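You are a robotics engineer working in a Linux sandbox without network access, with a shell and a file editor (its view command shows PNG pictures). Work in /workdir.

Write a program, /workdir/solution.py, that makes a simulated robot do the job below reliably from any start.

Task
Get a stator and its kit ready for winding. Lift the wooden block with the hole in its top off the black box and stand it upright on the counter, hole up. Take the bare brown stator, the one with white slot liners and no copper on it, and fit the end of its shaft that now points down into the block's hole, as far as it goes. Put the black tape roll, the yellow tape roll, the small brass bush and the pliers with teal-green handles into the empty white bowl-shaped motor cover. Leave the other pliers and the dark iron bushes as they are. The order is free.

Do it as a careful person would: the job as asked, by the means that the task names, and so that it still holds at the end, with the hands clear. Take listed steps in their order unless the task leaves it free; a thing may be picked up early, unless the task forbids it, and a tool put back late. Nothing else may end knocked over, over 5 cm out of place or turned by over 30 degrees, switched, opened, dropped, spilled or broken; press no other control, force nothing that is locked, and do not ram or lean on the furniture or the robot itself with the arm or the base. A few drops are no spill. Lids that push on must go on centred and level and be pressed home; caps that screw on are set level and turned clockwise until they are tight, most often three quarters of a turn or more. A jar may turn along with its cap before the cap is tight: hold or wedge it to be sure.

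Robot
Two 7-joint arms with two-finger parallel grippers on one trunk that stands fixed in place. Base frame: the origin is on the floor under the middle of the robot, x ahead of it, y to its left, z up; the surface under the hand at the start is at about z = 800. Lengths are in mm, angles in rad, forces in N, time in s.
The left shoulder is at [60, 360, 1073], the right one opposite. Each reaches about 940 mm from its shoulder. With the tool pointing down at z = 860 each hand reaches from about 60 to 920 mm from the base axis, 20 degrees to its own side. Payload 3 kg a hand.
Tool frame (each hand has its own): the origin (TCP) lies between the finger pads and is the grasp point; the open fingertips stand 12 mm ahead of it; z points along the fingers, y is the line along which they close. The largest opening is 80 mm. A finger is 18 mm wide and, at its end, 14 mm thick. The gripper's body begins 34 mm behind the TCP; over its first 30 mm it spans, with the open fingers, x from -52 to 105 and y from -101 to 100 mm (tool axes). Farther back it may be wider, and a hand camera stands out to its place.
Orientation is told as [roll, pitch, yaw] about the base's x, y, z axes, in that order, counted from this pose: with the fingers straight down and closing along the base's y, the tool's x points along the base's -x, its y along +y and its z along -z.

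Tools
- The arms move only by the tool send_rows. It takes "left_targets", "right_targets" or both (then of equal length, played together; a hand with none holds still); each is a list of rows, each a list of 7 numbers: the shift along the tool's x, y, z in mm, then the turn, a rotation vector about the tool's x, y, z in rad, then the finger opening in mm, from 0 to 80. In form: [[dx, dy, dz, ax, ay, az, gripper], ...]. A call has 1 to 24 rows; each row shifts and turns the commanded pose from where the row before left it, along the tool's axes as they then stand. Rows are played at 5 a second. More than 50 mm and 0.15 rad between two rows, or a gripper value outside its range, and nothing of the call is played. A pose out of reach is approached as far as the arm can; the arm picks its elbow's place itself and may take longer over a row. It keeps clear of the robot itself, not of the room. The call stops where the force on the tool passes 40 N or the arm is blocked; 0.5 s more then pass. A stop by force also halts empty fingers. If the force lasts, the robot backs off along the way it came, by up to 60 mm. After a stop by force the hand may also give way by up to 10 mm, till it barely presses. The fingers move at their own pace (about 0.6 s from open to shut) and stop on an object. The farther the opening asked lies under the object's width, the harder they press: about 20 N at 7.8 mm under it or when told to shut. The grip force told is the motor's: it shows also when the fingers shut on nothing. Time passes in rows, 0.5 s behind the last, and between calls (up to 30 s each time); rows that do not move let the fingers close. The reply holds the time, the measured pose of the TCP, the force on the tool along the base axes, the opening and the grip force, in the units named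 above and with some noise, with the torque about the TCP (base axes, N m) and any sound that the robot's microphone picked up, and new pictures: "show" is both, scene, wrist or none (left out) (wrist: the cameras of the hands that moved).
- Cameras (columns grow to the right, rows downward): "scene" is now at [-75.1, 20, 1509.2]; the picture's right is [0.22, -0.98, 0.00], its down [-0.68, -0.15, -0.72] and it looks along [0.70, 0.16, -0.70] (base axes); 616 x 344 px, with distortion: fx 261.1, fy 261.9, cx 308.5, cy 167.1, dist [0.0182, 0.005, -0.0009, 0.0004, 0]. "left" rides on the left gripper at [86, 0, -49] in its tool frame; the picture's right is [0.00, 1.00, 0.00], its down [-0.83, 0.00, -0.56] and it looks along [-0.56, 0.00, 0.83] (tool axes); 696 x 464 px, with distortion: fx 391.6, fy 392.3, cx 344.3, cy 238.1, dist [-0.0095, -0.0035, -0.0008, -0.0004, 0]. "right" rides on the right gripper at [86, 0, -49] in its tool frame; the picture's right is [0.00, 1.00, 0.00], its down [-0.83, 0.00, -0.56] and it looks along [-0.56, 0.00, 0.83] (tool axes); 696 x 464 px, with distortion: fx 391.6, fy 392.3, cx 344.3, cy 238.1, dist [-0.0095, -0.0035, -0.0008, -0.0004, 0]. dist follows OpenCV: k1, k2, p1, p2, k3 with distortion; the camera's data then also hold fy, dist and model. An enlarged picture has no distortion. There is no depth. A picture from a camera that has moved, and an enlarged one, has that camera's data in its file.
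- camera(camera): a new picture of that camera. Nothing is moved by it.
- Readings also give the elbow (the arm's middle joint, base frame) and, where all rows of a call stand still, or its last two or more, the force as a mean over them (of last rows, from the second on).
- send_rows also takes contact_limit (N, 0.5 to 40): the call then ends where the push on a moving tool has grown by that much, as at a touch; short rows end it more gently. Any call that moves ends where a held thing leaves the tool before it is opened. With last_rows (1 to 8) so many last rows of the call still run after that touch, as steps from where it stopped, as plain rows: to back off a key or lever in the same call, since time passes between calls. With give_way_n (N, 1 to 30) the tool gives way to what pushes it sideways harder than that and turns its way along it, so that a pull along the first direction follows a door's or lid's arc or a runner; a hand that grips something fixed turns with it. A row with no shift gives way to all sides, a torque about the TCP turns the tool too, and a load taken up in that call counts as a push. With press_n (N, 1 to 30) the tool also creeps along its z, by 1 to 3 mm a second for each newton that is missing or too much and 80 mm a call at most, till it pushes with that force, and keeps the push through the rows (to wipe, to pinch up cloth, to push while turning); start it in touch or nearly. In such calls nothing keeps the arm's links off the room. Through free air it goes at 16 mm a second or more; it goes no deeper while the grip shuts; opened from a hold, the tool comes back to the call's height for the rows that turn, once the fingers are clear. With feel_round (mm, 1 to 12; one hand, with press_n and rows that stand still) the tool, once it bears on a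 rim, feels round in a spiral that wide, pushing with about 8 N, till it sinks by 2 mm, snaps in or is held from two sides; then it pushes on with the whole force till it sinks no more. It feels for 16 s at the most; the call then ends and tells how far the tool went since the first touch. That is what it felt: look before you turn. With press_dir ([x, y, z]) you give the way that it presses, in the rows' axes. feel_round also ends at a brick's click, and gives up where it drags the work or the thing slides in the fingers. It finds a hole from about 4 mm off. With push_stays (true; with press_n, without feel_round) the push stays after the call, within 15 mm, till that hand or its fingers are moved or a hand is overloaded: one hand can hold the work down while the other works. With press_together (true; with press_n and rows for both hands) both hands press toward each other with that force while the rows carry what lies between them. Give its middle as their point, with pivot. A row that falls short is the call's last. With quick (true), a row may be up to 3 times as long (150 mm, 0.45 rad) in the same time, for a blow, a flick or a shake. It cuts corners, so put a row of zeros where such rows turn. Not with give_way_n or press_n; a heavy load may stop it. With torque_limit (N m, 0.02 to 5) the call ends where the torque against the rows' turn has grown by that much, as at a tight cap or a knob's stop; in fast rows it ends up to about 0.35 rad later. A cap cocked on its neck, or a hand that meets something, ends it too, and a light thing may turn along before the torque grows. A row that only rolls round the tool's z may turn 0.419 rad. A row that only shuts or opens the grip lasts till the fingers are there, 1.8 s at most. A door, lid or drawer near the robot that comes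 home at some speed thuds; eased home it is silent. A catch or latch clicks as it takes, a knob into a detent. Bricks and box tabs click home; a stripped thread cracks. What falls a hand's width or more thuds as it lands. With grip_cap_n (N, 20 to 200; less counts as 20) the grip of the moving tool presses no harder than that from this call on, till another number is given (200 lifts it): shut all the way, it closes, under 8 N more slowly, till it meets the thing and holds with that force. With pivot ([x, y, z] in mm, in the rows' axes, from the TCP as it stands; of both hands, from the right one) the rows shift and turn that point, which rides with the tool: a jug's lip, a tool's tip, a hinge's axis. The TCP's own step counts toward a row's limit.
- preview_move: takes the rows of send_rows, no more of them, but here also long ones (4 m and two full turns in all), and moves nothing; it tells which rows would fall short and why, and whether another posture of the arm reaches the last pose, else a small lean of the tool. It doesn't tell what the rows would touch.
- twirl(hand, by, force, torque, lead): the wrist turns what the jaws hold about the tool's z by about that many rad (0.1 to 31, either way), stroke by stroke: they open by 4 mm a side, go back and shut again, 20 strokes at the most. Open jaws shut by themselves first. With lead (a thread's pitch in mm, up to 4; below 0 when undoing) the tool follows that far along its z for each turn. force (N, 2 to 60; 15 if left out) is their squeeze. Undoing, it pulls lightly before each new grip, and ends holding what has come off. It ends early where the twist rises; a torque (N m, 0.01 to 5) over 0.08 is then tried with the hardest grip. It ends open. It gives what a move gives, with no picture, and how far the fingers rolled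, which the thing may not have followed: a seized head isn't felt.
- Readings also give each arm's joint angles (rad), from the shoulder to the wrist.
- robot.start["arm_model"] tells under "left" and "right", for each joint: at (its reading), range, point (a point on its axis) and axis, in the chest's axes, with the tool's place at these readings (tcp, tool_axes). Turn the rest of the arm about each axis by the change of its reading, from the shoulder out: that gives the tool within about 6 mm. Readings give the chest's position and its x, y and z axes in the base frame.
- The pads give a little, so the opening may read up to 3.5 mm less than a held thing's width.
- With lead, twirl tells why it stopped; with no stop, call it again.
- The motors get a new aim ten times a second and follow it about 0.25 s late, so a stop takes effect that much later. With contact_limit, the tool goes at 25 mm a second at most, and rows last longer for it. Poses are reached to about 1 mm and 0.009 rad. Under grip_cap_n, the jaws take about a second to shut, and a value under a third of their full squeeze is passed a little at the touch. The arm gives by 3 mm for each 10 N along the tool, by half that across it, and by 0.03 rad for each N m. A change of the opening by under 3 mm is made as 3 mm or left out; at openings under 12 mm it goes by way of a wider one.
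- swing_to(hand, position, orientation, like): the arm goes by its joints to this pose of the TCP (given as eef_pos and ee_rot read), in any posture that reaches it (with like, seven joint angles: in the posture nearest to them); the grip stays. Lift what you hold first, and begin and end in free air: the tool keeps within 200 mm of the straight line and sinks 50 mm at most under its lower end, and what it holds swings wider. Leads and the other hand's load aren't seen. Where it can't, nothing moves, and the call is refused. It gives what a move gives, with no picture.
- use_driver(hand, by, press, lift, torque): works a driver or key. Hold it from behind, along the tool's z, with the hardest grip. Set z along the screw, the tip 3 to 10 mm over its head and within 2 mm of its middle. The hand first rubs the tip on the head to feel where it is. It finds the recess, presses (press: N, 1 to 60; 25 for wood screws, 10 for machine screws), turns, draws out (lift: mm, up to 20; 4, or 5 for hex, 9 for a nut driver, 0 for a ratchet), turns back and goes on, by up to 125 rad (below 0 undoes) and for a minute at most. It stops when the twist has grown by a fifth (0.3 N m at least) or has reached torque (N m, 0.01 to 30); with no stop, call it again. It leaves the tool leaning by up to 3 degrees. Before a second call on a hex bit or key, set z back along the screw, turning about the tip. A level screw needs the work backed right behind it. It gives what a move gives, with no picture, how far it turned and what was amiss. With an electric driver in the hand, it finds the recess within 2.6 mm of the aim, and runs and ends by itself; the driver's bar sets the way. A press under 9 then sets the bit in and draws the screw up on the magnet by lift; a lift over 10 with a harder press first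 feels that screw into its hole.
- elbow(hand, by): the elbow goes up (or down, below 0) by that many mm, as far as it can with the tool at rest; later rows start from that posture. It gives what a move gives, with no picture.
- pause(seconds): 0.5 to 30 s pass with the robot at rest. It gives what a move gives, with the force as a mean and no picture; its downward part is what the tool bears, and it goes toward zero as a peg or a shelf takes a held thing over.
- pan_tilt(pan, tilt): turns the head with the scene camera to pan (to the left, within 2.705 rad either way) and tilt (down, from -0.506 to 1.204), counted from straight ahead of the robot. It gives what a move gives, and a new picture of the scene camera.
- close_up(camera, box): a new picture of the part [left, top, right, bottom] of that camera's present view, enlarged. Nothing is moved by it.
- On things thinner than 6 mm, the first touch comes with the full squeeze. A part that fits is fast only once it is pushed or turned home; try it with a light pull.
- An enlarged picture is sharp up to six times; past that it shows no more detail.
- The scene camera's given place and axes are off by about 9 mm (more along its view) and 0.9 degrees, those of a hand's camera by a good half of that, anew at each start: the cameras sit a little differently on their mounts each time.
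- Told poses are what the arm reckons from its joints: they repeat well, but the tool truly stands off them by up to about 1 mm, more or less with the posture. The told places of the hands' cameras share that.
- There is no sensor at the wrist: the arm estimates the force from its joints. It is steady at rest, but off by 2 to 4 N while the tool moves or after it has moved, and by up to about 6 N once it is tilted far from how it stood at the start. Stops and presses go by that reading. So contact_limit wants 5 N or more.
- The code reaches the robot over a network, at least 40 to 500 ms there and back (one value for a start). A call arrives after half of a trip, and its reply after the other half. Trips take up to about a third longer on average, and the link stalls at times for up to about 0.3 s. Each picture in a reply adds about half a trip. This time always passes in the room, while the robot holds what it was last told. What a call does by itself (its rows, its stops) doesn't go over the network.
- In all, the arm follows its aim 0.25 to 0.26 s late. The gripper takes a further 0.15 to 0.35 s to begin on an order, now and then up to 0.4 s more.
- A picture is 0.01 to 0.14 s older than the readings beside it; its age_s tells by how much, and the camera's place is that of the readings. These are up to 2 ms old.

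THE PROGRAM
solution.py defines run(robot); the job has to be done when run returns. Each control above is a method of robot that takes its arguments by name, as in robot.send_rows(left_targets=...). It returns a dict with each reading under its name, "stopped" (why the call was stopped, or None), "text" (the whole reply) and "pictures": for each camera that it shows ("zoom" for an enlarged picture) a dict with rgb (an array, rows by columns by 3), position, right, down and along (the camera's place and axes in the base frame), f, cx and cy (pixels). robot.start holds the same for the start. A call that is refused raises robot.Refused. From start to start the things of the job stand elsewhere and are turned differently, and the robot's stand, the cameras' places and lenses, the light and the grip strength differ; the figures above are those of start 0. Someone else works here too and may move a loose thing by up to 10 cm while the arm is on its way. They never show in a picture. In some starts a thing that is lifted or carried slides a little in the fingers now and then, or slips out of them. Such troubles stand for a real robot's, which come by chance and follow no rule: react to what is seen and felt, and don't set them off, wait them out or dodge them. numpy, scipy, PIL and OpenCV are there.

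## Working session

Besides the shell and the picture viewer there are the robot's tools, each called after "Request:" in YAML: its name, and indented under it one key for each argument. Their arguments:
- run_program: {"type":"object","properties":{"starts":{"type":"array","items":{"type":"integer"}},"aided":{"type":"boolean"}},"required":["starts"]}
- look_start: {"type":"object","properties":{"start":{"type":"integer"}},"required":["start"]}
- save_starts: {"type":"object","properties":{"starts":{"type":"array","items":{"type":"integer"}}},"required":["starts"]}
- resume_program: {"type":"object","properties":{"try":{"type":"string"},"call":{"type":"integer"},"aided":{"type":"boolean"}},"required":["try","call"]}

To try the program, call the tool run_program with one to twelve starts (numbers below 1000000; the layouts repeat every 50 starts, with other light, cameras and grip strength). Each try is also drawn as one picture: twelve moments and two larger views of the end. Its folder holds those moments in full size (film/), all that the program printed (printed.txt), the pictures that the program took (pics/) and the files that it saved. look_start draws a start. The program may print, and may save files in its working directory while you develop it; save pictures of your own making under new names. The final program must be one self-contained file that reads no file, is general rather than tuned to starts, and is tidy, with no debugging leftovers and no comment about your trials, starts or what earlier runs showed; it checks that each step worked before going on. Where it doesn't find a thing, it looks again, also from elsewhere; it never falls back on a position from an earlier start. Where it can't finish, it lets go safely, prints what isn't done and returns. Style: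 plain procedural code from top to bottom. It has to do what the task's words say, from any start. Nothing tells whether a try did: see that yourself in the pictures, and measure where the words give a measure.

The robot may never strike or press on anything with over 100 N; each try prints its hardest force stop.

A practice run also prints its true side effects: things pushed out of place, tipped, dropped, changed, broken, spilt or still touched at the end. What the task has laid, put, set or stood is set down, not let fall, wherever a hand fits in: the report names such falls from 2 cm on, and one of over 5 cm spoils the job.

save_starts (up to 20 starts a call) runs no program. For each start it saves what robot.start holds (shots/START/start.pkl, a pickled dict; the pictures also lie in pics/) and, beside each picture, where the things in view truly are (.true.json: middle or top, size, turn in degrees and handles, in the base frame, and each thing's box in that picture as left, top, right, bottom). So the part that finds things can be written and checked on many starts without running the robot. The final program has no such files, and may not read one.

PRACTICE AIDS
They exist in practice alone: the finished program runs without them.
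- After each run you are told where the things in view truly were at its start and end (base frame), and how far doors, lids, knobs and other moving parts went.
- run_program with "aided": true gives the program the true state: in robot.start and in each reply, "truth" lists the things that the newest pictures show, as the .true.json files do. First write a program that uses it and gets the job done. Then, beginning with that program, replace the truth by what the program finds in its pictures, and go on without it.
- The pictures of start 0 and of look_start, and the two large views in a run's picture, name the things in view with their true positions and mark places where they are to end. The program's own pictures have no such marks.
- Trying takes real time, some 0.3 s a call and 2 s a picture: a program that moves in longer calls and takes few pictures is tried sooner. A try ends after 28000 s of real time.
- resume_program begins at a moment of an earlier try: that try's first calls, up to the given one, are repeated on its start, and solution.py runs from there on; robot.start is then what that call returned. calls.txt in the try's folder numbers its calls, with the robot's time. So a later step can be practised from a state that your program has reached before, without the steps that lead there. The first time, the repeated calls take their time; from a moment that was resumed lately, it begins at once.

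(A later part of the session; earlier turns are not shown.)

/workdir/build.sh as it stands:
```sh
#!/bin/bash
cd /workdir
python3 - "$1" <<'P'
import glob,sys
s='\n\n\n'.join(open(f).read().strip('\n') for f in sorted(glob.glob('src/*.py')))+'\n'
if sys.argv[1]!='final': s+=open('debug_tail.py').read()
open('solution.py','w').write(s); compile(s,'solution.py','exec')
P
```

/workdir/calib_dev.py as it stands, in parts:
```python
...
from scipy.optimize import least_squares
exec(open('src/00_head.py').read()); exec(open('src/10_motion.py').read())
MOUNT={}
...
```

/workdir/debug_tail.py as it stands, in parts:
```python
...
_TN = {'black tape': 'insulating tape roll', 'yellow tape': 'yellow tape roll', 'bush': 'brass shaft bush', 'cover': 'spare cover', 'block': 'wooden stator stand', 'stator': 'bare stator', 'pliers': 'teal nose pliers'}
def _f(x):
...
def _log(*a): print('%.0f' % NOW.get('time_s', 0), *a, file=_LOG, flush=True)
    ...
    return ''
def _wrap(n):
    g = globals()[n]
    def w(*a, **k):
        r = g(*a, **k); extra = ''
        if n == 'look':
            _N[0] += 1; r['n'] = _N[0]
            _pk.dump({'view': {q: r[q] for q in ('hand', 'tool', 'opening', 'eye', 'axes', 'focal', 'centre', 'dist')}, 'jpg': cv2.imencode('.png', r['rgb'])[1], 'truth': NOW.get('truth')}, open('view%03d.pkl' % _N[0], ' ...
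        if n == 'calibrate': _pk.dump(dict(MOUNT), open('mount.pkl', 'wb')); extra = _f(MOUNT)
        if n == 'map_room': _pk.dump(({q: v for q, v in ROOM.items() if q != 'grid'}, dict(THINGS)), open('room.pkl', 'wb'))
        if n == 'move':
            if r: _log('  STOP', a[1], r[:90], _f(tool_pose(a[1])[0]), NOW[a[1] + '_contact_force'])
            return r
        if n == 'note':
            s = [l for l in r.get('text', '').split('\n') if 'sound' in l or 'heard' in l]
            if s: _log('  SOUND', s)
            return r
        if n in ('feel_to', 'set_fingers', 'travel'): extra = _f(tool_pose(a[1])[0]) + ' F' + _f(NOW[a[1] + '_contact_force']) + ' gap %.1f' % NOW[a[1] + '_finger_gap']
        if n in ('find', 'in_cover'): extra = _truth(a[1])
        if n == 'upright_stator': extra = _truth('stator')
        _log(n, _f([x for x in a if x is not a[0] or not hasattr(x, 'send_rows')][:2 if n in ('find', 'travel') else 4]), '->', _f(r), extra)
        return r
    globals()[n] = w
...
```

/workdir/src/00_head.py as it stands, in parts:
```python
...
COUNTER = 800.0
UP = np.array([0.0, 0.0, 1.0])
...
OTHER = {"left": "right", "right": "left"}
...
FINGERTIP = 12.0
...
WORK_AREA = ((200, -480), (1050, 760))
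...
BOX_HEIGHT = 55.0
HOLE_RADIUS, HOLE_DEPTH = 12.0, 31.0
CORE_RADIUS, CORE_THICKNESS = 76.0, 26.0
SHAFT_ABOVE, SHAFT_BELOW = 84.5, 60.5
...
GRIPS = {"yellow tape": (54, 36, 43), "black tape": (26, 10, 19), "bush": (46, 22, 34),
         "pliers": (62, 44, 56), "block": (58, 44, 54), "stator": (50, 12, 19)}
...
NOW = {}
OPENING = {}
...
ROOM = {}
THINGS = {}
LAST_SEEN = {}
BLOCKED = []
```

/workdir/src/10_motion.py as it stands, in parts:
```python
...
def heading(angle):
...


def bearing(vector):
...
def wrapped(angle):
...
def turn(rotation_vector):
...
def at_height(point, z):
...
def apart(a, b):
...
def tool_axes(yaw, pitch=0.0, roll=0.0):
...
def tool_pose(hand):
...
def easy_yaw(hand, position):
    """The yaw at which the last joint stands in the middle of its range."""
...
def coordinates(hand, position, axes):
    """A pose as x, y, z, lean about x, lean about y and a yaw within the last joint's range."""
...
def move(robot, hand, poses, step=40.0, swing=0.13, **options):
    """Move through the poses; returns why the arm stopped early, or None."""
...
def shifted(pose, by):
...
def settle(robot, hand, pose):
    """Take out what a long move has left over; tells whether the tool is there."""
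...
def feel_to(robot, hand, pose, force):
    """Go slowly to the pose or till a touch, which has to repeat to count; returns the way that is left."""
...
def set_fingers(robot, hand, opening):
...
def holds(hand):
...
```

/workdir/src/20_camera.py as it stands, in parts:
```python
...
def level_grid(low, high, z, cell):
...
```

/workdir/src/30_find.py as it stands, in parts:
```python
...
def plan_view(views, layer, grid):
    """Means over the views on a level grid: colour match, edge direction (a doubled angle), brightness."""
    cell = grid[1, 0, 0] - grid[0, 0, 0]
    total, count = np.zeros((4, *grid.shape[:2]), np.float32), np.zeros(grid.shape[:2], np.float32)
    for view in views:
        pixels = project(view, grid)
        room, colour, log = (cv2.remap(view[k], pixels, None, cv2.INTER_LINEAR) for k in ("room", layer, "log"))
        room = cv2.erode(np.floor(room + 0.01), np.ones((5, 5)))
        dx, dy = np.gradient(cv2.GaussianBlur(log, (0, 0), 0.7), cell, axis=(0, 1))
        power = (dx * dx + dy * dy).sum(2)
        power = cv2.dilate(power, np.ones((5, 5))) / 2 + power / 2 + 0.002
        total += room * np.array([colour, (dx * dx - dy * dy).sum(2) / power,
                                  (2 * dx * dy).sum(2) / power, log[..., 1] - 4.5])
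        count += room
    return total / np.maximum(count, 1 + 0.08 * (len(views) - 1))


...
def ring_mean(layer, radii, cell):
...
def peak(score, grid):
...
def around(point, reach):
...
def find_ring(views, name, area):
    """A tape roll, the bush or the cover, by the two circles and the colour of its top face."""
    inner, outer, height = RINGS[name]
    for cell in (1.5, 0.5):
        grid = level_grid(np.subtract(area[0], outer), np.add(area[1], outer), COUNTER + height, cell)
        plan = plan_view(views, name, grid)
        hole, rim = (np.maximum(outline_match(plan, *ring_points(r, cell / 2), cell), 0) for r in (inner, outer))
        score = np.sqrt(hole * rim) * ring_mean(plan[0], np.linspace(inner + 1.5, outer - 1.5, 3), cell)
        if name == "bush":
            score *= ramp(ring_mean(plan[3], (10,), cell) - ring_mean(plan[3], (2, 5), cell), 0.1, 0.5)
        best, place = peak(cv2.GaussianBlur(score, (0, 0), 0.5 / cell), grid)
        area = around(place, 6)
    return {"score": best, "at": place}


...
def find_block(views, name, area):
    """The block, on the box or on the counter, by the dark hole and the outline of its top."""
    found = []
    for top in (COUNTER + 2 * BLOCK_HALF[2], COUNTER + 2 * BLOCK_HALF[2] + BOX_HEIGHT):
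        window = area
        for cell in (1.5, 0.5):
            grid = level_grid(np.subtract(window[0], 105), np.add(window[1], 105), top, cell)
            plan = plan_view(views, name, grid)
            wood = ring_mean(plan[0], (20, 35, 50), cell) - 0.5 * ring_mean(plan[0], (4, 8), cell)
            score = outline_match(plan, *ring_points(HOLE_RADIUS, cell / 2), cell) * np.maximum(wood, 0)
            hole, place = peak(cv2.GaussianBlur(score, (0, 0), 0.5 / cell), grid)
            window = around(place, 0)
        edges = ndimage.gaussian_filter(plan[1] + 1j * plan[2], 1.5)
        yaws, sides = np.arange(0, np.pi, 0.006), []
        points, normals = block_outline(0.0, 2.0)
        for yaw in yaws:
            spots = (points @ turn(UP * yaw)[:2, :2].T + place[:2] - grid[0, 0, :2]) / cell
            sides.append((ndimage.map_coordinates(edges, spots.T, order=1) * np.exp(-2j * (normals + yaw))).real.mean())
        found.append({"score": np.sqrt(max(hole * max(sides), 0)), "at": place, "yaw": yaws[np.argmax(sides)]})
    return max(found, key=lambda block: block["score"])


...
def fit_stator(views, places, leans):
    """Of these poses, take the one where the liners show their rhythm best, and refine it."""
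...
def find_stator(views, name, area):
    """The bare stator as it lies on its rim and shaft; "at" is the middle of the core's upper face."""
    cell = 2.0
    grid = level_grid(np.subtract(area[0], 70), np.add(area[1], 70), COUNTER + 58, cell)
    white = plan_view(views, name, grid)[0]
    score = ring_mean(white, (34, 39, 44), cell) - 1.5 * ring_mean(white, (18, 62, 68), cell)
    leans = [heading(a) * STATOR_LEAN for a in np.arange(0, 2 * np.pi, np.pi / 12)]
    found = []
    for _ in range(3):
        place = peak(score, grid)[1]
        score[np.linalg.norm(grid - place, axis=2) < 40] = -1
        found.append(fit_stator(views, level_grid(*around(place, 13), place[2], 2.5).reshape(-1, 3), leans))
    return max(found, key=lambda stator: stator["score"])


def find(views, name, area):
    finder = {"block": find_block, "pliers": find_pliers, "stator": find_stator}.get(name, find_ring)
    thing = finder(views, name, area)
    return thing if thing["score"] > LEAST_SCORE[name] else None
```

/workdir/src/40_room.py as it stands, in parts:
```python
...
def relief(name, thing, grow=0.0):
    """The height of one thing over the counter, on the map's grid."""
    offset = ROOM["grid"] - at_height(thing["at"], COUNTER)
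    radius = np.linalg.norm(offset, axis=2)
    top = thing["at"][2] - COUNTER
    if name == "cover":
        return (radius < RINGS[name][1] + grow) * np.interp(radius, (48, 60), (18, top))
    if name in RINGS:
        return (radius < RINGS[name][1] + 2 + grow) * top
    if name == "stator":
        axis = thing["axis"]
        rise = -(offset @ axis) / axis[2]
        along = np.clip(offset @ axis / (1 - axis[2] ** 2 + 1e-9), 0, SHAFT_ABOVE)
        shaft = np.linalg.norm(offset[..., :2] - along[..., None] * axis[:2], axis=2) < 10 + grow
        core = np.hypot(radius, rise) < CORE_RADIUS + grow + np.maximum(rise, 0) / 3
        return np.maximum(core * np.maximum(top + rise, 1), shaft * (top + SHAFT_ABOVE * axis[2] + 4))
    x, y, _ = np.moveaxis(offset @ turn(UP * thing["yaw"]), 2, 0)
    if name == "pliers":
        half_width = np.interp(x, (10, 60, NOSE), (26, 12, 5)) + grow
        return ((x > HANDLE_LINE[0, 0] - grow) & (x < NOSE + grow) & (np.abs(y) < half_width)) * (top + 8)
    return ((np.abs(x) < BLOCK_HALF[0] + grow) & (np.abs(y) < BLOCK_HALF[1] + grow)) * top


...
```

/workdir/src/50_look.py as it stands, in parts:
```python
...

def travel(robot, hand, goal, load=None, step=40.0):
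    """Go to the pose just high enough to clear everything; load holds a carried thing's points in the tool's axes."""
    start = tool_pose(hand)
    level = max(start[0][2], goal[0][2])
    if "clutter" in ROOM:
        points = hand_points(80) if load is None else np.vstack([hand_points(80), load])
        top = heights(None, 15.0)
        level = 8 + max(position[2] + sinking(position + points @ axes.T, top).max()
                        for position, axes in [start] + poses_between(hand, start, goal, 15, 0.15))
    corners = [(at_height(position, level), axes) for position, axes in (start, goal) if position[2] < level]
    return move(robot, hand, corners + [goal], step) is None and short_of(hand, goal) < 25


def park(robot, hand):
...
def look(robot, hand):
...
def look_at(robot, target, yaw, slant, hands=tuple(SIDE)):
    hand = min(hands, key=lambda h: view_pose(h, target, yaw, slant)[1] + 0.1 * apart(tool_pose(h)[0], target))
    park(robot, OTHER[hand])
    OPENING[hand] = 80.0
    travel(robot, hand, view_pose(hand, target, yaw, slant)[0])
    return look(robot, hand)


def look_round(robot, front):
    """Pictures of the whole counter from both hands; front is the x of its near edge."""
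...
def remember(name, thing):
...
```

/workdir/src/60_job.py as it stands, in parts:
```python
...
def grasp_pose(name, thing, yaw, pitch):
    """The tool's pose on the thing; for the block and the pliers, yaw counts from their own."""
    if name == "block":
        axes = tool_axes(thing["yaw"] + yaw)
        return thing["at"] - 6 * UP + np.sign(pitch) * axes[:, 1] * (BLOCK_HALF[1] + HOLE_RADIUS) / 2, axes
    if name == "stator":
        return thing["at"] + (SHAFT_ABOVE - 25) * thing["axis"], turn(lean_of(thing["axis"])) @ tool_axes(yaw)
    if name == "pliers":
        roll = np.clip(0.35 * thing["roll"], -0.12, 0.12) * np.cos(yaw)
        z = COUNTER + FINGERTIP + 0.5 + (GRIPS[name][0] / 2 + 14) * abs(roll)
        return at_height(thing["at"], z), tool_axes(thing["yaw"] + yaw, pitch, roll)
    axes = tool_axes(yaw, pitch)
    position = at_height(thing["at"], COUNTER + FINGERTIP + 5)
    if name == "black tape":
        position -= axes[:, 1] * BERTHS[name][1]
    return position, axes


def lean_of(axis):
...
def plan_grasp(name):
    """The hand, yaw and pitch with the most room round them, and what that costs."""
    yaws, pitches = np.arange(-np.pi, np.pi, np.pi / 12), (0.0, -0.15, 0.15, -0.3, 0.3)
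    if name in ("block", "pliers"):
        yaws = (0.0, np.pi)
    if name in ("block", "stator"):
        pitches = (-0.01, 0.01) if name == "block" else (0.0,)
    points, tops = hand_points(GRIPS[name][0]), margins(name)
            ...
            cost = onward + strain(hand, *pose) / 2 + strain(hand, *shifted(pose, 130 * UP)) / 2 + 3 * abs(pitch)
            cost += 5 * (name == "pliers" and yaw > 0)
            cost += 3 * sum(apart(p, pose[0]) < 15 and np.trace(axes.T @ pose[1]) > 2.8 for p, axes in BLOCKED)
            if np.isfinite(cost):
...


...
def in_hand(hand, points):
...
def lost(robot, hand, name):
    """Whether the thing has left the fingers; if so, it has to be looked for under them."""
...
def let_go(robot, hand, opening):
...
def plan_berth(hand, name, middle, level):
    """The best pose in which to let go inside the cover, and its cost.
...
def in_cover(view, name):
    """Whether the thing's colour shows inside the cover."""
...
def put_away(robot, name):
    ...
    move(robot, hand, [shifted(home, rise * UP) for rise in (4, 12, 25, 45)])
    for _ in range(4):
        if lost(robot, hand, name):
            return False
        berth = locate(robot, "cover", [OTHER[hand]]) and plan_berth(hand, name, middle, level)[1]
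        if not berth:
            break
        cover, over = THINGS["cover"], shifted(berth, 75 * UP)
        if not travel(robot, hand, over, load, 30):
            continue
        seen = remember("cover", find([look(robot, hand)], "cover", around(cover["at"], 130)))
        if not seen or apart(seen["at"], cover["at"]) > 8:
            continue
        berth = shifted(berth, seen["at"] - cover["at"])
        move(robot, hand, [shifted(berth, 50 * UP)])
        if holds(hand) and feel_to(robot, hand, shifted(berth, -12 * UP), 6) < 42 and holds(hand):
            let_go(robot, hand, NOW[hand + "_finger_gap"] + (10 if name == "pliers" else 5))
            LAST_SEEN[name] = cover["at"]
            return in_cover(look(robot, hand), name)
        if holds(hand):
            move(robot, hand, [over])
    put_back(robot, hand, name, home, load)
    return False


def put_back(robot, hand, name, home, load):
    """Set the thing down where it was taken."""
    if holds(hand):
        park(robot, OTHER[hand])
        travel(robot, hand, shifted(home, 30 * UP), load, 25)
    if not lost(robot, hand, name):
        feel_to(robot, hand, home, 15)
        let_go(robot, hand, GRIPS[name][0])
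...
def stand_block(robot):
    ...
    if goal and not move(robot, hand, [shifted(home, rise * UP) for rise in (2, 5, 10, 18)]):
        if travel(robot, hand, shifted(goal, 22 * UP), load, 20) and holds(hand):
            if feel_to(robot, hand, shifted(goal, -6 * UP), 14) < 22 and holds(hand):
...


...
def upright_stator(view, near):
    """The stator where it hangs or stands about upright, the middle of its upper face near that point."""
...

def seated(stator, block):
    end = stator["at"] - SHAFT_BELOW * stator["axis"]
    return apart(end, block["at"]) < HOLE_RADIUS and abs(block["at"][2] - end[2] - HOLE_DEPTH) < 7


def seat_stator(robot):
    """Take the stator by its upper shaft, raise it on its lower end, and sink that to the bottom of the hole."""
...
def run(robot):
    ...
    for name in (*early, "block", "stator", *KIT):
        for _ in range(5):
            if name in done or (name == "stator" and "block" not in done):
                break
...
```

View /workdir/v/s.png

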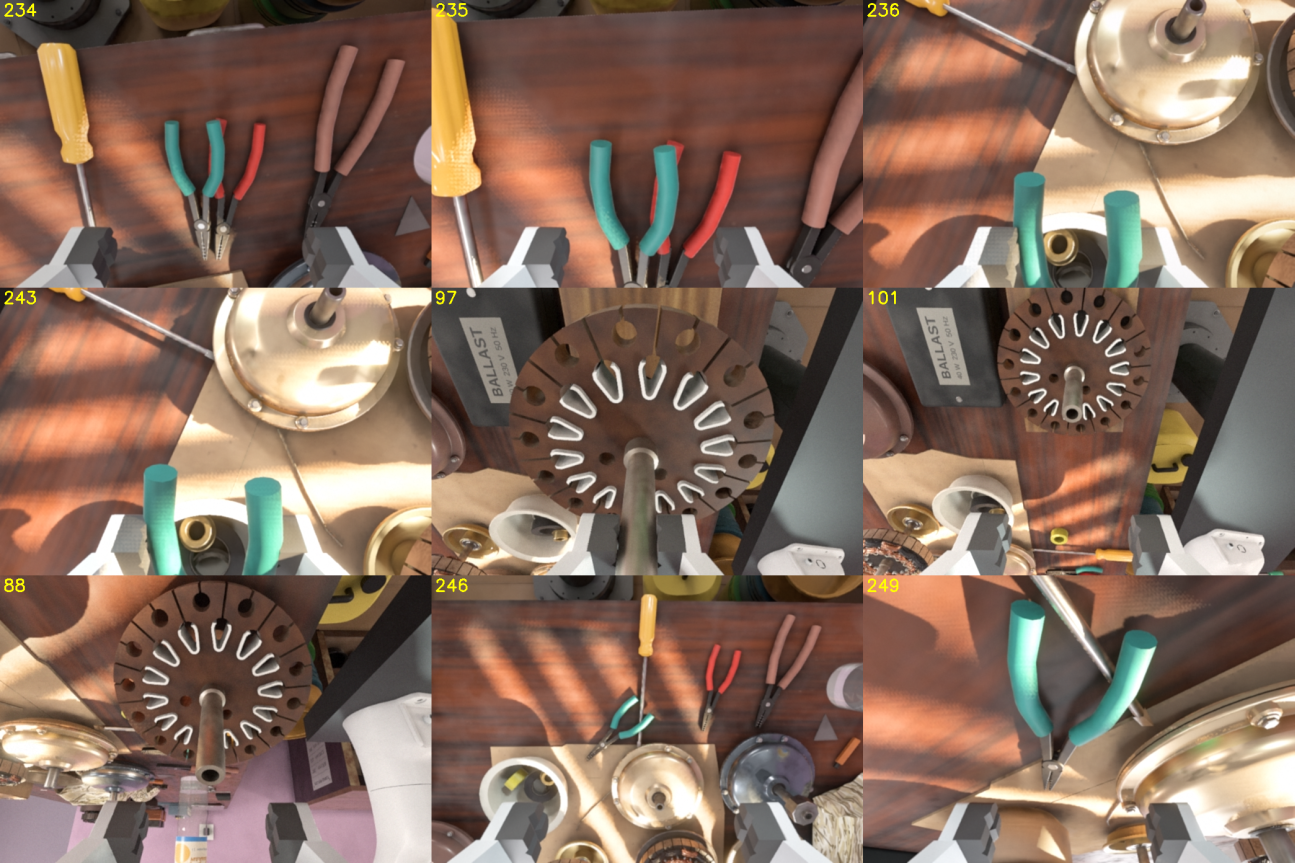

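```bash
cd /workdir && cat > ed.py <<'E'
def sub(f, a, b, n=1):
    p='/workdir/src/'+f if not f.startswith('/') else f
    s=open(p).read(); assert s.count(a)>=1, (f, a[:60]); assert n!=1 or s.count(a)==1, ('many', f, a[:60])
    open(p,'w').write(s.replace(a,b))
def setdef(f, name, new):
    import re
    p='/workdir/src/'+f; s=open(p).read()
    m=re.search(r'^def %s\(.*?(?=^def |^# -----|\Z)'%name, s, re.S|re.M); assert m, name
    open(p,'w').write(s[:m.start()]+(new.strip('\n')+'\n\n\n' if new.strip() else '')+s[m.end():])
E
cp -r src src_v1; python3 - <<'E'
from ed import *
sub('00_head.py','HOLE_RADIUS, HOLE_DEPTH = 12.0, 31.0','HOLE_RADIUS = 12.0')
sub('00_head.py','CORE_RADIUS, CORE_THICKNESS = 76.0, 26.0','CORE_RADIUS, CORE_THICKNESS = 76.0, 20.5')
sub('30_find.py','''edge direction (a doubled angle), brightness."""''','''edge direction (a doubled angle), brightness, sight."""''')
sub('30_find.py','''    total, count = np.zeros((4, *grid.shape[:2]), np.float32), np.zeros(grid.shape[:2], np.float32)''','''    total = np.zeros((5, *grid.shape[:2]), np.float32)''')
sub('30_find.py','''log[..., 1] - 4.5])
        count += room
    return total / np.maximum(count, 1 + 0.08 * (len(views) - 1))''','''log[..., 1] - 4.5, room])
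    return total / np.maximum(total[4], 1 + 0.08 * (len(views) - 1))''')
sub('30_find.py','''        if name == "bush":
''','''        if name == "cover":
            score /= np.maximum(ring_mean(plan[4], (inner, outer), cell), 0.6) ** 2
        if name == "bush":
''')
sub('30_find.py','''    found = []
    for _ in range(3):
        place = peak(score, grid)[1]
        score[np.linalg.norm(grid - place, axis=2) < 40] = -1
        found.append(fit_stator(views, level_grid(*around(place, 13), place[2], 2.5).reshape(-1, 3), leans))
''','''    places = [grid.mean((0, 1))]
    for _ in range(3):
        places.append(peak(score, grid)[1])
        score[np.linalg.norm(grid - places[-1], axis=2) < 25] = -1
    found = [fit_stator(views, level_grid(*around(p, 13), p[2], 2.5).reshape(-1, 3), leans) for p in places]
''')
sub('50_look.py','''    start = tool_pose(hand)
    level = max''','''    park(robot, OTHER[hand])
    start = tool_pose(hand)
    level = max''')
sub('50_look.py','''    park(robot, OTHER[hand])
    OPENING[hand] = 80.0
''','''    OPENING[hand] = 80.0
''')
setdef('50_look.py','locate','''
def locate(robot, name):
    """Where the thing is. If that isn't known, look near where it last was, from several sides, then all round."""
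    if name not in THINGS and name in LAST_SEEN:
        views = []
        for yaw, slant in ((0.0, 0.2), (1.4, 0.3), (-1.4, 0.3)):
            views.append(look_at(robot, LAST_SEEN[name], yaw, slant))
            if len(views) > 1 and remember(name, find(views, name, around(LAST_SEEN[name], 220))):
                break
    if name not in THINGS:
        LAST_SEEN.pop(name, None)
        remember(name, find(look_round(robot, ROOM["front"] + 60), name, WORK_AREA))
    return THINGS.get(name)


def spot_with_load(robot, hand, name, poses, load):
    """Look for the thing past what the hand carries, from one pose after the other; returns the view that shows it."""
    for pose in poses:
        travel(robot, hand, pose, load)
        if not holds(hand):
            return None
        view = look(robot, hand)
        seen = find([view], name, around(LAST_SEEN[name], 130))
        if seen:
            remember(name, seen)
            return view
    return remember(name, None)
''')
sub('50_look.py','def travel(robot, hand, goal, load=None, step=40.0):','def travel(robot, hand, goal, load=None):')
sub('50_look.py','return move(robot, hand, corners + [goal], step) is None','return move(robot, hand, corners + [goal], 40.0 if load is None else 28.0) is None')

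sub('60_job.py','(SHAFT_ABOVE - 25)','(SHAFT_ABOVE - 29)')
sub('60_job.py','''    if name == "pliers":
        roll = np.clip(0.35 * thing["roll"], -0.12, 0.12) * np.cos(yaw)
        z = COUNTER + FINGERTIP + 0.5 + (GRIPS[name][0] / 2 + 14) * abs(roll)
        return at_height(thing["at"], z), tool_axes(thing["yaw"] + yaw, pitch, roll)
    axes = tool_axes(yaw, pitch)
    position = at_height(thing["at"], COUNTER + FINGERTIP + 5)
''','''    position = at_height(thing["at"], COUNTER + FINGERTIP + 1 + 7 * abs(pitch))
    if name == "pliers":
        roll = np.clip(0.35 * thing["roll"], -0.1, 0.1) * np.cos(yaw)
        return position + (GRIPS[name][0] / 2 + 14) * abs(roll) * UP, tool_axes(thing["yaw"] + yaw, pitch, roll)
    axes = tool_axes(yaw, pitch)
    position += 1.5 * UP
''')
sub('60_job.py','''            cost += 5 * (name == "pliers" and yaw > 0)
''','''            cost += (name == "pliers") * (5 * (yaw > 0) + 8 * abs(pitch))
''')
setdef('60_job.py','take','''
def same_place(name, thing, seen):
    """Whether the thing still lies as it did; if so, the closer look is counted in."""
    if not seen or apart(seen["at"], thing["at"]) > 8:
        return False
    if "yaw" in thing:
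        sides = 2 if name == "block" else 1
        change = wrapped(sides * (seen["yaw"] - thing["yaw"])) / sides
        if abs(change) > 0.15:
            return False
        thing["yaw"] += change / 2
    thing["at"] = (thing["at"] + seen["at"]) / 2
    return thing.get("axis", UP) @ seen.get("axis", UP) > 0.995


def take(robot, name):
    """Come down on the thing, looking twice on the way, and grip it. Returns the hand, or None."""
    thing = locate(robot, name)
    plan = thing and plan_grasp(name)
    if not plan:
        return None
    _, hand, yaw, pitch = plan
    opening, least, most = GRIPS[name]
    back = thing.get("axis", UP)
    OPENING[hand] = 80.0
    above = shifted(grasp_pose(name, thing, yaw, pitch), 130 * back)
    travel(robot, hand, above)
    for distance in (55.0, 45.0 if name == "stator" else 28.0):
        if not same_place(name, thing, find([look(robot, hand)], name, around(thing["at"], 30))):
            remember(name, None)
            move(robot, hand, [above])
            return None
        OPENING[hand] = opening
        pose = grasp_pose(name, thing, yaw, pitch)
        move(robot, hand, [shifted(pose, distance * back)], step=25)
    if settle(robot, hand, shifted(pose, distance * back)) and feel_to(robot, hand, pose, 7) < 5:
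        if least < set_fingers(robot, hand, 0) < most:
            return hand
        set_fingers(robot, hand, opening)
    BLOCKED.append(pose)
    move(robot, hand, [shifted(tool_pose(hand), 100 * back)])
    return None
''')
sub('60_job.py','''    for _ in range(4):
        if lost(robot, hand, name):
            return False
        berth = locate(robot, "cover", [OTHER[hand]]) and plan_berth(hand, name, middle, level)[1]
        if not berth:
            break
        cover, over = THINGS["cover"], shifted(berth, 75 * UP)
        if not travel(robot, hand, over, load, 30):
            continue
        seen = remember("cover", find([look(robot, hand)], "cover", around(cover["at"], 130)))
        if not seen or apart(seen["at"], cover["at"]) > 8:
            continue
        berth = shifted(berth, seen["at"] - cover["at"])
        move(robot, hand, [shifted(berth, 50 * UP)])
        if holds(hand) and feel_to(robot, hand, shifted(berth, -12 * UP), 6) < 42 and holds(hand):
            let_go(robot, hand, NOW[hand + "_finger_gap"] + (10 if name == "pliers" else 5))
            LAST_SEEN[name] = cover["at"]
            return in_cover(look(robot, hand), name)
        if holds(hand):
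            move(robot, hand, [over])
''','''    for _ in range(3):
        cover = THINGS["cover"]["at"]
        berth = holds(hand) and plan_berth(hand, name, middle, level)[1]
        if not berth:
            break
        yaw = coordinates(hand, *berth)[5]
        lookouts = [(at_height(berth[0] + cover, 2 * cover[2]) / 2 + rise * UP + ahead * heading(yaw), tool_axes(yaw))
                    for rise, ahead in ((65, 10), (200, 80))]
        if not spot_with_load(robot, hand, "cover", lookouts, load):
            break
        if apart(THINGS["cover"]["at"], cover) > 8:
            continue
        berth = shifted(berth, THINGS["cover"]["at"] - cover)
        move(robot, hand, [shifted(berth, 55 * UP)], step=25)
        if holds(hand) and feel_to(robot, hand, shifted(berth, -12 * UP), 6) < 42 and holds(hand):
            let_go(robot, hand, NOW[hand + "_finger_gap"] + (10 if name == "pliers" else 6))
            LAST_SEEN[name] = cover
            return in_cover(look(robot, hand), name)
''')
sub('60_job.py','''        park(robot, OTHER[hand])
        travel(robot, hand, shifted(home, 30 * UP), load, 25)''','''        travel(robot, hand, shifted(home, 30 * UP), load)''')
sub('60_job.py','travel(robot, hand, shifted(goal, 22 * UP), load, 20)','travel(robot, hand, shifted(goal, 22 * UP), load)')
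setdef('60_job.py','seated','''
def seated(stator, block):
    """Whether the shaft is in the hole so far that the core rests on the block."""
    return (apart(stator["at"], block["at"]) < HOLE_RADIUS and stator["axis"][2] > 0.99
            and abs(stator["at"][2] - block["at"][2] - CORE_THICKNESS) < 5)
''')
sub('60_job.py','''    for _ in range(4):
        if lost(robot, hand, "stator"):
            return False
        block = locate(robot, "block", [OTHER[hand]])
        if not block:
            break
        yaw = coordinates(hand, *raising[-1])[5]
        middle = easy_yaw(hand, block["at"])
        axes = tool_axes(np.clip(yaw, middle - 2.2, middle + 2.2))
        over = block["at"] + (SHAFT_BELOW + 35) * UP - axes @ face, axes
        park(robot, OTHER[hand])
        if not travel(robot, hand, over, load, 20):
            continue
        held = upright_stator(look(robot, hand), over[0] + axes @ face)
        if not held or not holds(hand):
            continue
        face = in_hand(hand, held["at"])
        axes = turn(-lean_of(held["axis"])) @ tool_pose(hand)[1]
        mouth = block["at"] + SHAFT_BELOW * UP - axes @ face, axes
        move(robot, hand, [shifted(mouth, 12 * UP)], step=10)
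        settle(robot, hand, shifted(mouth, 12 * UP))
        if holds(hand) and feel_to(robot, hand, shifted(mouth, -20 * UP), 8) < 10 and holds(hand):
            if 2 < feel_to(robot, hand, shifted(mouth, -(HOLE_DEPTH + 8) * UP), 20) < 20 and holds(hand):
                let_go(robot, hand, GRIPS["stator"][0])
                LAST_SEEN["stator"] = block["at"]
                stator = upright_stator(look(robot, hand), block["at"] + (SHAFT_BELOW - HOLE_DEPTH + 8) * UP)
                return bool(stator) and seated(stator, block) and bool(remember("stator", stator))
        if holds(hand):
            move(robot, hand, [over], step=15)
            THINGS.pop("block")
''','''    for _ in range(4):
        hole = THINGS["block"]["at"]
        middle = easy_yaw(hand, hole)
        yaw = min((middle + wrapped(bearing(end - hole) + side * 0.95 - middle) for side in (-1, 1)),
                  key=lambda angle: abs(angle - middle))
        lookouts = [(hole + (SHAFT_BELOW + face[2] + rise) * UP + out * heading(bearing(end - hole)), tool_axes(yaw))
                    for rise, out in ((35, 130), (35, 210), (130, 130), (35, 50))]
        view = holds(hand) and spot_with_load(robot, hand, "block", lookouts, load)
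        held = view and upright_stator(view, view["tool"][0] + view["tool"][1] @ face)
        if not held:
            break
        block, face = THINGS["block"], in_hand(hand, held["at"])
        axes = turn(-lean_of(held["axis"])) @ tool_pose(hand)[1]
        mouth = block["at"] + SHAFT_BELOW * UP - axes @ face, axes
        move(robot, hand, [shifted(mouth, 25 * UP)], step=20)
        settle(robot, hand, shifted(mouth, 25 * UP))
        if holds(hand) and feel_to(robot, hand, shifted(mouth, -SHAFT_BELOW * UP), 14) > 2 and holds(hand):
            held = upright_stator(look(robot, hand), tool_pose(hand)[0] + axes @ face)
            if held and seated(held, block):
                let_go(robot, hand, GRIPS["stator"][0])
                LAST_SEEN["stator"] = block["at"]
                stator = upright_stator(look(robot, hand), held["at"] + 8 * UP)
                return bool(stator) and seated(stator, block) and bool(remember("stator", stator))
        if holds(hand):
            move(robot, hand, [shifted(mouth, 35 * UP)], step=15)
''')
sub('/workdir/debug_tail.py','''            if s: _log('  SOUND', s)
''','''            if s: _log('  SOUND', s)
            _watch(r)
''')
sub('/workdir/debug_tail.py','def _wrap(n):','''_WAS = {}; _HELD = {}
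def _watch(r):
    for t in r.get('truth') or []:
        if 'centre' not in t: continue
        n = t['name']; c = np.array(t['centre'], float); h = _HELD.get(n)
        if h and OPENING[h] > 0: _HELD.pop(n); _WAS.pop(n, None); h = None; _log('  FREE', n, _f(c), t.get('yaw'), t.get('tilt'))
        key = (in_hand(h, c) if h else c)
        if n in _WAS and np.linalg.norm(key - _WAS[n]) < (2.5 if h else 4): continue
        if n in _WAS: _log('  SLID' if h else '  MOVED', n, _f(_WAS[n]), _f(key), t.get('yaw'), t.get('tilt'), _f(c) if h else '')
        _WAS[n] = key
def _wrap(n):''')
sub('/workdir/debug_tail.py',"""        if n == 'upright_stator'""","""        if n == 'take' and r: _HELD[_TN[a[1]]] = r; _WAS.pop(_TN[a[1]], None); _watch(NOW)
        if n in ('find', 'calibrate', 'map_room') and len(a[0]) > 2: a = ([a[0][0], a[0][-1]],) + a[1:]
        if n == 'upright_stator'""")
sub('60_job.py','for _ in range(5):\n            if name in done','for _ in range(3):\n            if name in done')
E
./build.sh
```

```text
(no output)
```

Request:
run_program:
  starts: [0,3,8]
  aided: true

```text
start 0: the program ran to its end; ended at 386 s after 179 calls; force stops 0; side effects: none; picture: runs/010_start0/film.png
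truly, at the start (base frame, mm): wooden stator stand middle [610.0, -230.0, 905.0], turned -90.0 degrees; bare stator middle [392.0, 90.0, 866.0], turned -82.0 degrees; stator stand hole top [610.0, -230.0, 924.0], turned -90.0 degrees; insulating tape roll middle [507.0, 331.0, 809.0], turned -90.0 degrees; spare cover top [640.0, 70.0, 807.0], turned -90.0 degrees; yellow tape roll middle [490.0, 210.0, 809.0], turned -90.0 degrees; brass shaft bush middle [515.0, 21.0, 807.0], turned 117.0 degrees; teal nose pliers middle [450.0, 365.0, 808.0], turned -5.0 degrees; slate fan motor shaft middle [618.0, 505.0, 920.0], turned to 0.0 degrees (shut 0.0, open 360.0); gold fan motor shaft middle [635.0, 302.0, 879.0], turned to 0.0 degrees (shut 0.0, open 360.0); gold fan motor middle [635.0, 302.0, 833.0], turned -70.0 degrees; bottle cap middle [447.0, 647.0, 1093.0], turned -30.0 degrees; slate fan motor middle [618.0, 505.0, 833.0], turned -40.0 degrees; wound stator middle [802.0, 342.0, 879.0], turned -80.0 degrees; teal nose pliers handle middle [433.0, 388.0, 816.0], turned to 1.0 degrees (shut 0.0, open 34.0); red nose pliers middle [455.0, 395.0, 805.0], turned -15.0 degrees
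truly, at the end (base frame, mm): wooden stator stand middle [453.0, -225.0, 850.0], turned -90.0 degrees; bare stator middle [394.0, 130.0, 872.0], turned -82.0 degrees; stator stand hole top [453.0, -225.0, 869.0], turned -90.0 degrees; insulating tape roll middle [653.0, 86.0, 825.0], turned -126.0 degrees; spare cover top [640.0, 70.0, 807.0], turned -90.0 degrees; yellow tape roll middle [613.0, 55.0, 823.0], turned -123.0 degrees; brass shaft bush middle [616.0, 99.0, 820.0], turned 88.0 degrees; teal nose pliers middle [619.0, 85.0, 857.0], turned -64.0 degrees; bottle cap middle [447.0, 647.0, 1093.0], turned -30.0 degrees; water bottle middle [447.0, 647.0, 949.0], turned -30.0 degrees; slate fan motor shaft middle [618.0, 505.0, 920.0], turned to 0.0 degrees (shut 0.0, open 360.0); red nose pliers handle middle [446.0, 419.0, 805.0], turned to 2.0 degrees (shut 0.0, open 34.0); red nose pliers middle [455.0, 395.0, 805.0], turned -15.0 degrees; pink combination pliers middle [428.0, 506.0, 807.0], turned -19.0 degrees; pink combination pliers handle middle [417.0, 539.0, 807.0], turned to 5.0 degrees (shut 0.0, open 34.0); gold fan motor shaft middle [635.0, 302.0, 879.0], turned to -0.0 degrees (shut 0.0, open 360.0)
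truly, parts that move: slate fan motor shaft turns from 0 (shut) to 360 (open) degrees: 0 at the start, 0 to 0 on the way, 0 at the end; gold fan motor shaft turns from 0 (shut) to 360 (open) degrees: 0 at the start, 0 to 0 on the way, -0 at the end; teal nose pliers handle turns from 0 (shut) to 34 (open) degrees: 1 at the start, -0 to 1 on the way, -0 at the end; brown fan motor shaft turns from 0 (shut) to 360 (open) degrees: 0 at the start, 0 to 0 on the way, 0 at the end; red nose pliers handle turns from 0 (shut) to 34 (open) degrees: 2 at the start, 2 to 2 on the way, 2 at the end; pink combination pliers handle turns from 0 (shut) to 34 (open) degrees: 5 at the start, 5 to 5 on the way, 5 at the end; capacitor drawer slides from 0 (shut) to 300 (open) mm: 0 at the start, 0 to 0 on the way, 0 at the end; bearing drawer slides from 0 (shut) to 300 (open) mm: 0 at the start, 0 to 0 on the way, 0 at the end
Not done: stator

start 3: the program ran to its end; ended at 369 s after 185 calls; force stops 0; side effects: none; picture: runs/010_start3/film.png
truly, at the start (base frame, mm): wooden stator stand middle [560.0, -230.0, 905.0], turned -90.0 degrees; bare stator middle [342.0, 90.0, 866.0], turned -82.0 degrees; stator stand hole top [560.0, -230.0, 924.0], turned -90.0 degrees; insulating tape roll middle [457.0, 331.0, 809.0], turned -90.0 degrees; spare cover top [590.0, 70.0, 807.0], turned -90.0 degrees; yellow tape roll middle [474.0, 102.0, 809.0], turned 79.0 degrees; brass shaft bush middle [502.0, -95.0, 807.0], turned 39.0 degrees; teal nose pliers middle [400.0, 365.0, 808.0], turned -5.0 degrees; gold fan motor shaft middle [585.0, 302.0, 879.0], turned to 0.0 degrees (shut 0.0, open 360.0); black ballast box middle [560.0, -230.0, 827.0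], turned -90.0 degrees; brown fan motor shaft middle [749.0, -135.0, 895.0], turned to 0.0 degrees (shut 0.0, open 360.0); slate fan motor shaft middle [568.0, 505.0, 920.0], turned to 0.0 degrees (shut 0.0, open 360.0); bottle cap middle [397.0, 647.0, 1093.0], turned -30.0 degrees; gold fan motor middle [585.0, 302.0, 833.0], turned -70.0 degrees; brown fan motor middle [749.0, -135.0, 842.0], turned -90.0 degrees; teal nose pliers handle middle [383.0, 388.0, 816.0], turned to 1.0 degrees (shut 0.0, open 34.0)
truly, at the end (base frame, mm): wooden stator stand middle [403.0, -227.0, 850.0], turned -90.0 degrees; bare stator middle [342.0, 130.0, 872.0], turned -84.0 degrees; stator stand hole top [403.0, -227.0, 869.0], turned -90.0 degrees; insulating tape roll middle [603.0, 77.0, 826.0], turned -126.0 degrees; spare cover top [584.0, 65.0, 807.0], turned -90.0 degrees; yellow tape roll middle [555.0, 54.0, 823.0], turned -67.0 degrees; brass shaft bush middle [558.0, 90.0, 820.0], turned 70.0 degrees; teal nose pliers middle [514.0, 185.0, 809.0], turned 124.0 degrees; bottle cap middle [397.0, 647.0, 1093.0], turned -30.0 degrees; slate fan motor shaft middle [568.0, 505.0, 920.0], turned to 0.0 degrees (shut 0.0, open 360.0); water bottle middle [397.0, 647.0, 949.0], turned -30.0 degrees; gold fan motor shaft middle [585.0, 302.0, 879.0], turned to 0.0 degrees (shut 0.0, open 360.0); red nose pliers handle middle [394.0, 419.0, 805.0], turned to 4.9 degrees (shut 0.0, open 34.0); red nose pliers middle [405.0, 395.0, 805.0], turned -6.0 degrees; pink combination pliers middle [378.0, 506.0, 807.0], turned -19.0 degrees; pink combination pliers handle middle [367.0, 539.0, 807.0], turned to 5.0 degrees (shut 0.0, open 34.0)
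truly, parts that move: gold fan motor shaft turns from 0 (shut) to 360 (open) degrees: 0 at the start, 0 to 0 on the way, 0 at the end; brown fan motor shaft turns from 0 (shut) to 360 (open) degrees: 0 at the start, 0 to 0 on the way, 0 at the end; slate fan motor shaft turns from 0 (shut) to 360 (open) degrees: 0 at the start, 0 to 0 on the way, 0 at the end; teal nose pliers handle turns from 0 (shut) to 34 (open) degrees: 1 at the start, -0 to 1 on the way, 0.8 at the end; red nose pliers handle turns from 0 (shut) to 34 (open) degrees: 2 at the start, 2 to 4.9 on the way, 4.9 at the end; capacitor drawer slides from 0 (shut) to 300 (open) mm: 0 at the start, 0 to 0 on the way, 0 at the end; bearing drawer slides from 0 (shut) to 300 (open) mm: 0 at the start, 0 to 0 on the way, 0 at the end; tool drawer slides from 0 (shut) to 300 (open) mm: 0 at the start, 0 to 0 on the way, 0 at the end
The pliers slipped out of the fingers.
Not done: stator, pliers

start 8: the program ran to its end; ended at 352 s after 174 calls; force stops 0; side effects: none; picture: runs/010_start8/film.png
truly, at the start (base frame, mm): wooden stator stand middle [810.0, -230.0, 905.0], turned -90.0 degrees; bare stator middle [592.0, 90.0, 866.0], turned -82.0 degrees; stator stand hole top [810.0, -230.0, 924.0], turned -90.0 degrees; insulating tape roll middle [707.0, 331.0, 809.0], turned -90.0 degrees; spare cover top [840.0, 70.0, 807.0], turned -90.0 degrees; yellow tape roll middle [690.0, 210.0, 809.0], turned -90.0 degrees; brass shaft bush middle [636.0, -68.0, 807.0], turned 81.0 degrees; teal nose pliers middle [650.0, 365.0, 808.0], turned -5.0 degrees; yellow screwdriver middle [635.0, 273.0, 812.0], turned 85.0 degrees; teal nose pliers handle middle [633.0, 388.0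, 816.0], turned to 1.0 degrees (shut 0.0, open 34.0); red nose pliers middle [655.0, 395.0, 805.0], turned -15.0 degrees; gold fan motor shaft middle [835.0, 302.0, 879.0], turned to 0.0 degrees (shut 0.0, open 360.0); red nose pliers handle middle [646.0, 419.0, 805.0], turned to 2.0 degrees (shut 0.0, open 34.0); bottle cap middle [647.0, 647.0, 1093.0], turned -30.0 degrees; gold fan motor middle [835.0, 302.0, 833.0], turned -70.0 degrees; pink combination pliers middle [628.0, 506.0, 807.0], turned -19.0 degrees
truly, at the end (base frame, mm): wooden stator stand middle [626.0, -135.0, 850.0], turned -180.0 degrees; bare stator middle [592.0, 127.0, 872.0], turned -83.0 degrees; stator stand hole top [626.0, -135.0, 869.0], turned -180.0 degrees; insulating tape roll middle [852.0, 58.0, 826.0], turned 147.0 degrees; yellow tape roll middle [820.0, 99.0, 823.0], turned -33.0 degrees; brass shaft bush middle [865.0, 65.0, 842.0], turned -35.0 degrees; teal nose pliers middle [719.0, 18.0, 839.0], turned -151.0 degrees; teal nose pliers handle middle [745.0, 7.0, 847.0], turned to 0.7 degrees (shut 0.0, open 34.0); spare motor cover middle [838.0, 73.0, 833.0], turned -93.0 degrees; wound stator middle [1006.0, 151.0, 879.0], turned -80.0 degrees; brown fan motor shaft middle [999.0, -135.0, 895.0], turned to 0.0 degrees (shut 0.0, open 360.0); cardboard sheet middle [922.0, 212.0, 801.0], turned -90.0 degrees; black ballast box middle [810.0, -230.0, 827.0], turned -90.0 degrees; gold fan motor middle [835.0, 302.0, 833.0], turned -70.0 degrees; brass motor cover middle [1006.0, 151.0, 815.0], turned -90.0 degrees; brown fan motor middle [999.0, -135.0, 842.0], turned -90.0 degrees
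truly, parts that move: teal nose pliers handle turns from 0 (shut) to 34 (open) degrees: 1 at the start, -0 to 1.3 on the way, 0.7 at the end; gold fan motor shaft turns from 0 (shut) to 360 (open) degrees: 0 at the start, 0 to 0 on the way, 0 at the end; red nose pliers handle turns from 0 (shut) to 34 (open) degrees: 2 at the start, 2 to 2 on the way, 2 at the end; brown fan motor shaft turns from 0 (shut) to 360 (open) degrees: 0 at the start, 0 to 0 on the way, 0 at the end; slate fan motor shaft turns from 0 (shut) to 360 (open) degrees: 0 at the start, 0 to 0 on the way, 0 at the end; capacitor drawer slides from 0 (shut) to 300 (open) mm: 0 at the start, 0 to 0 on the way, 0 at the end; bearing drawer slides from 0 (shut) to 300 (open) mm: 0 at the start, 0 to 0 on the way, 0 at the end; tool drawer slides from 0 (shut) to 300 (open) mm: 0 at the start, 0 to 0 on the way, 0 at the end
The pliers slipped out of the fingers.
Not done: stator
```

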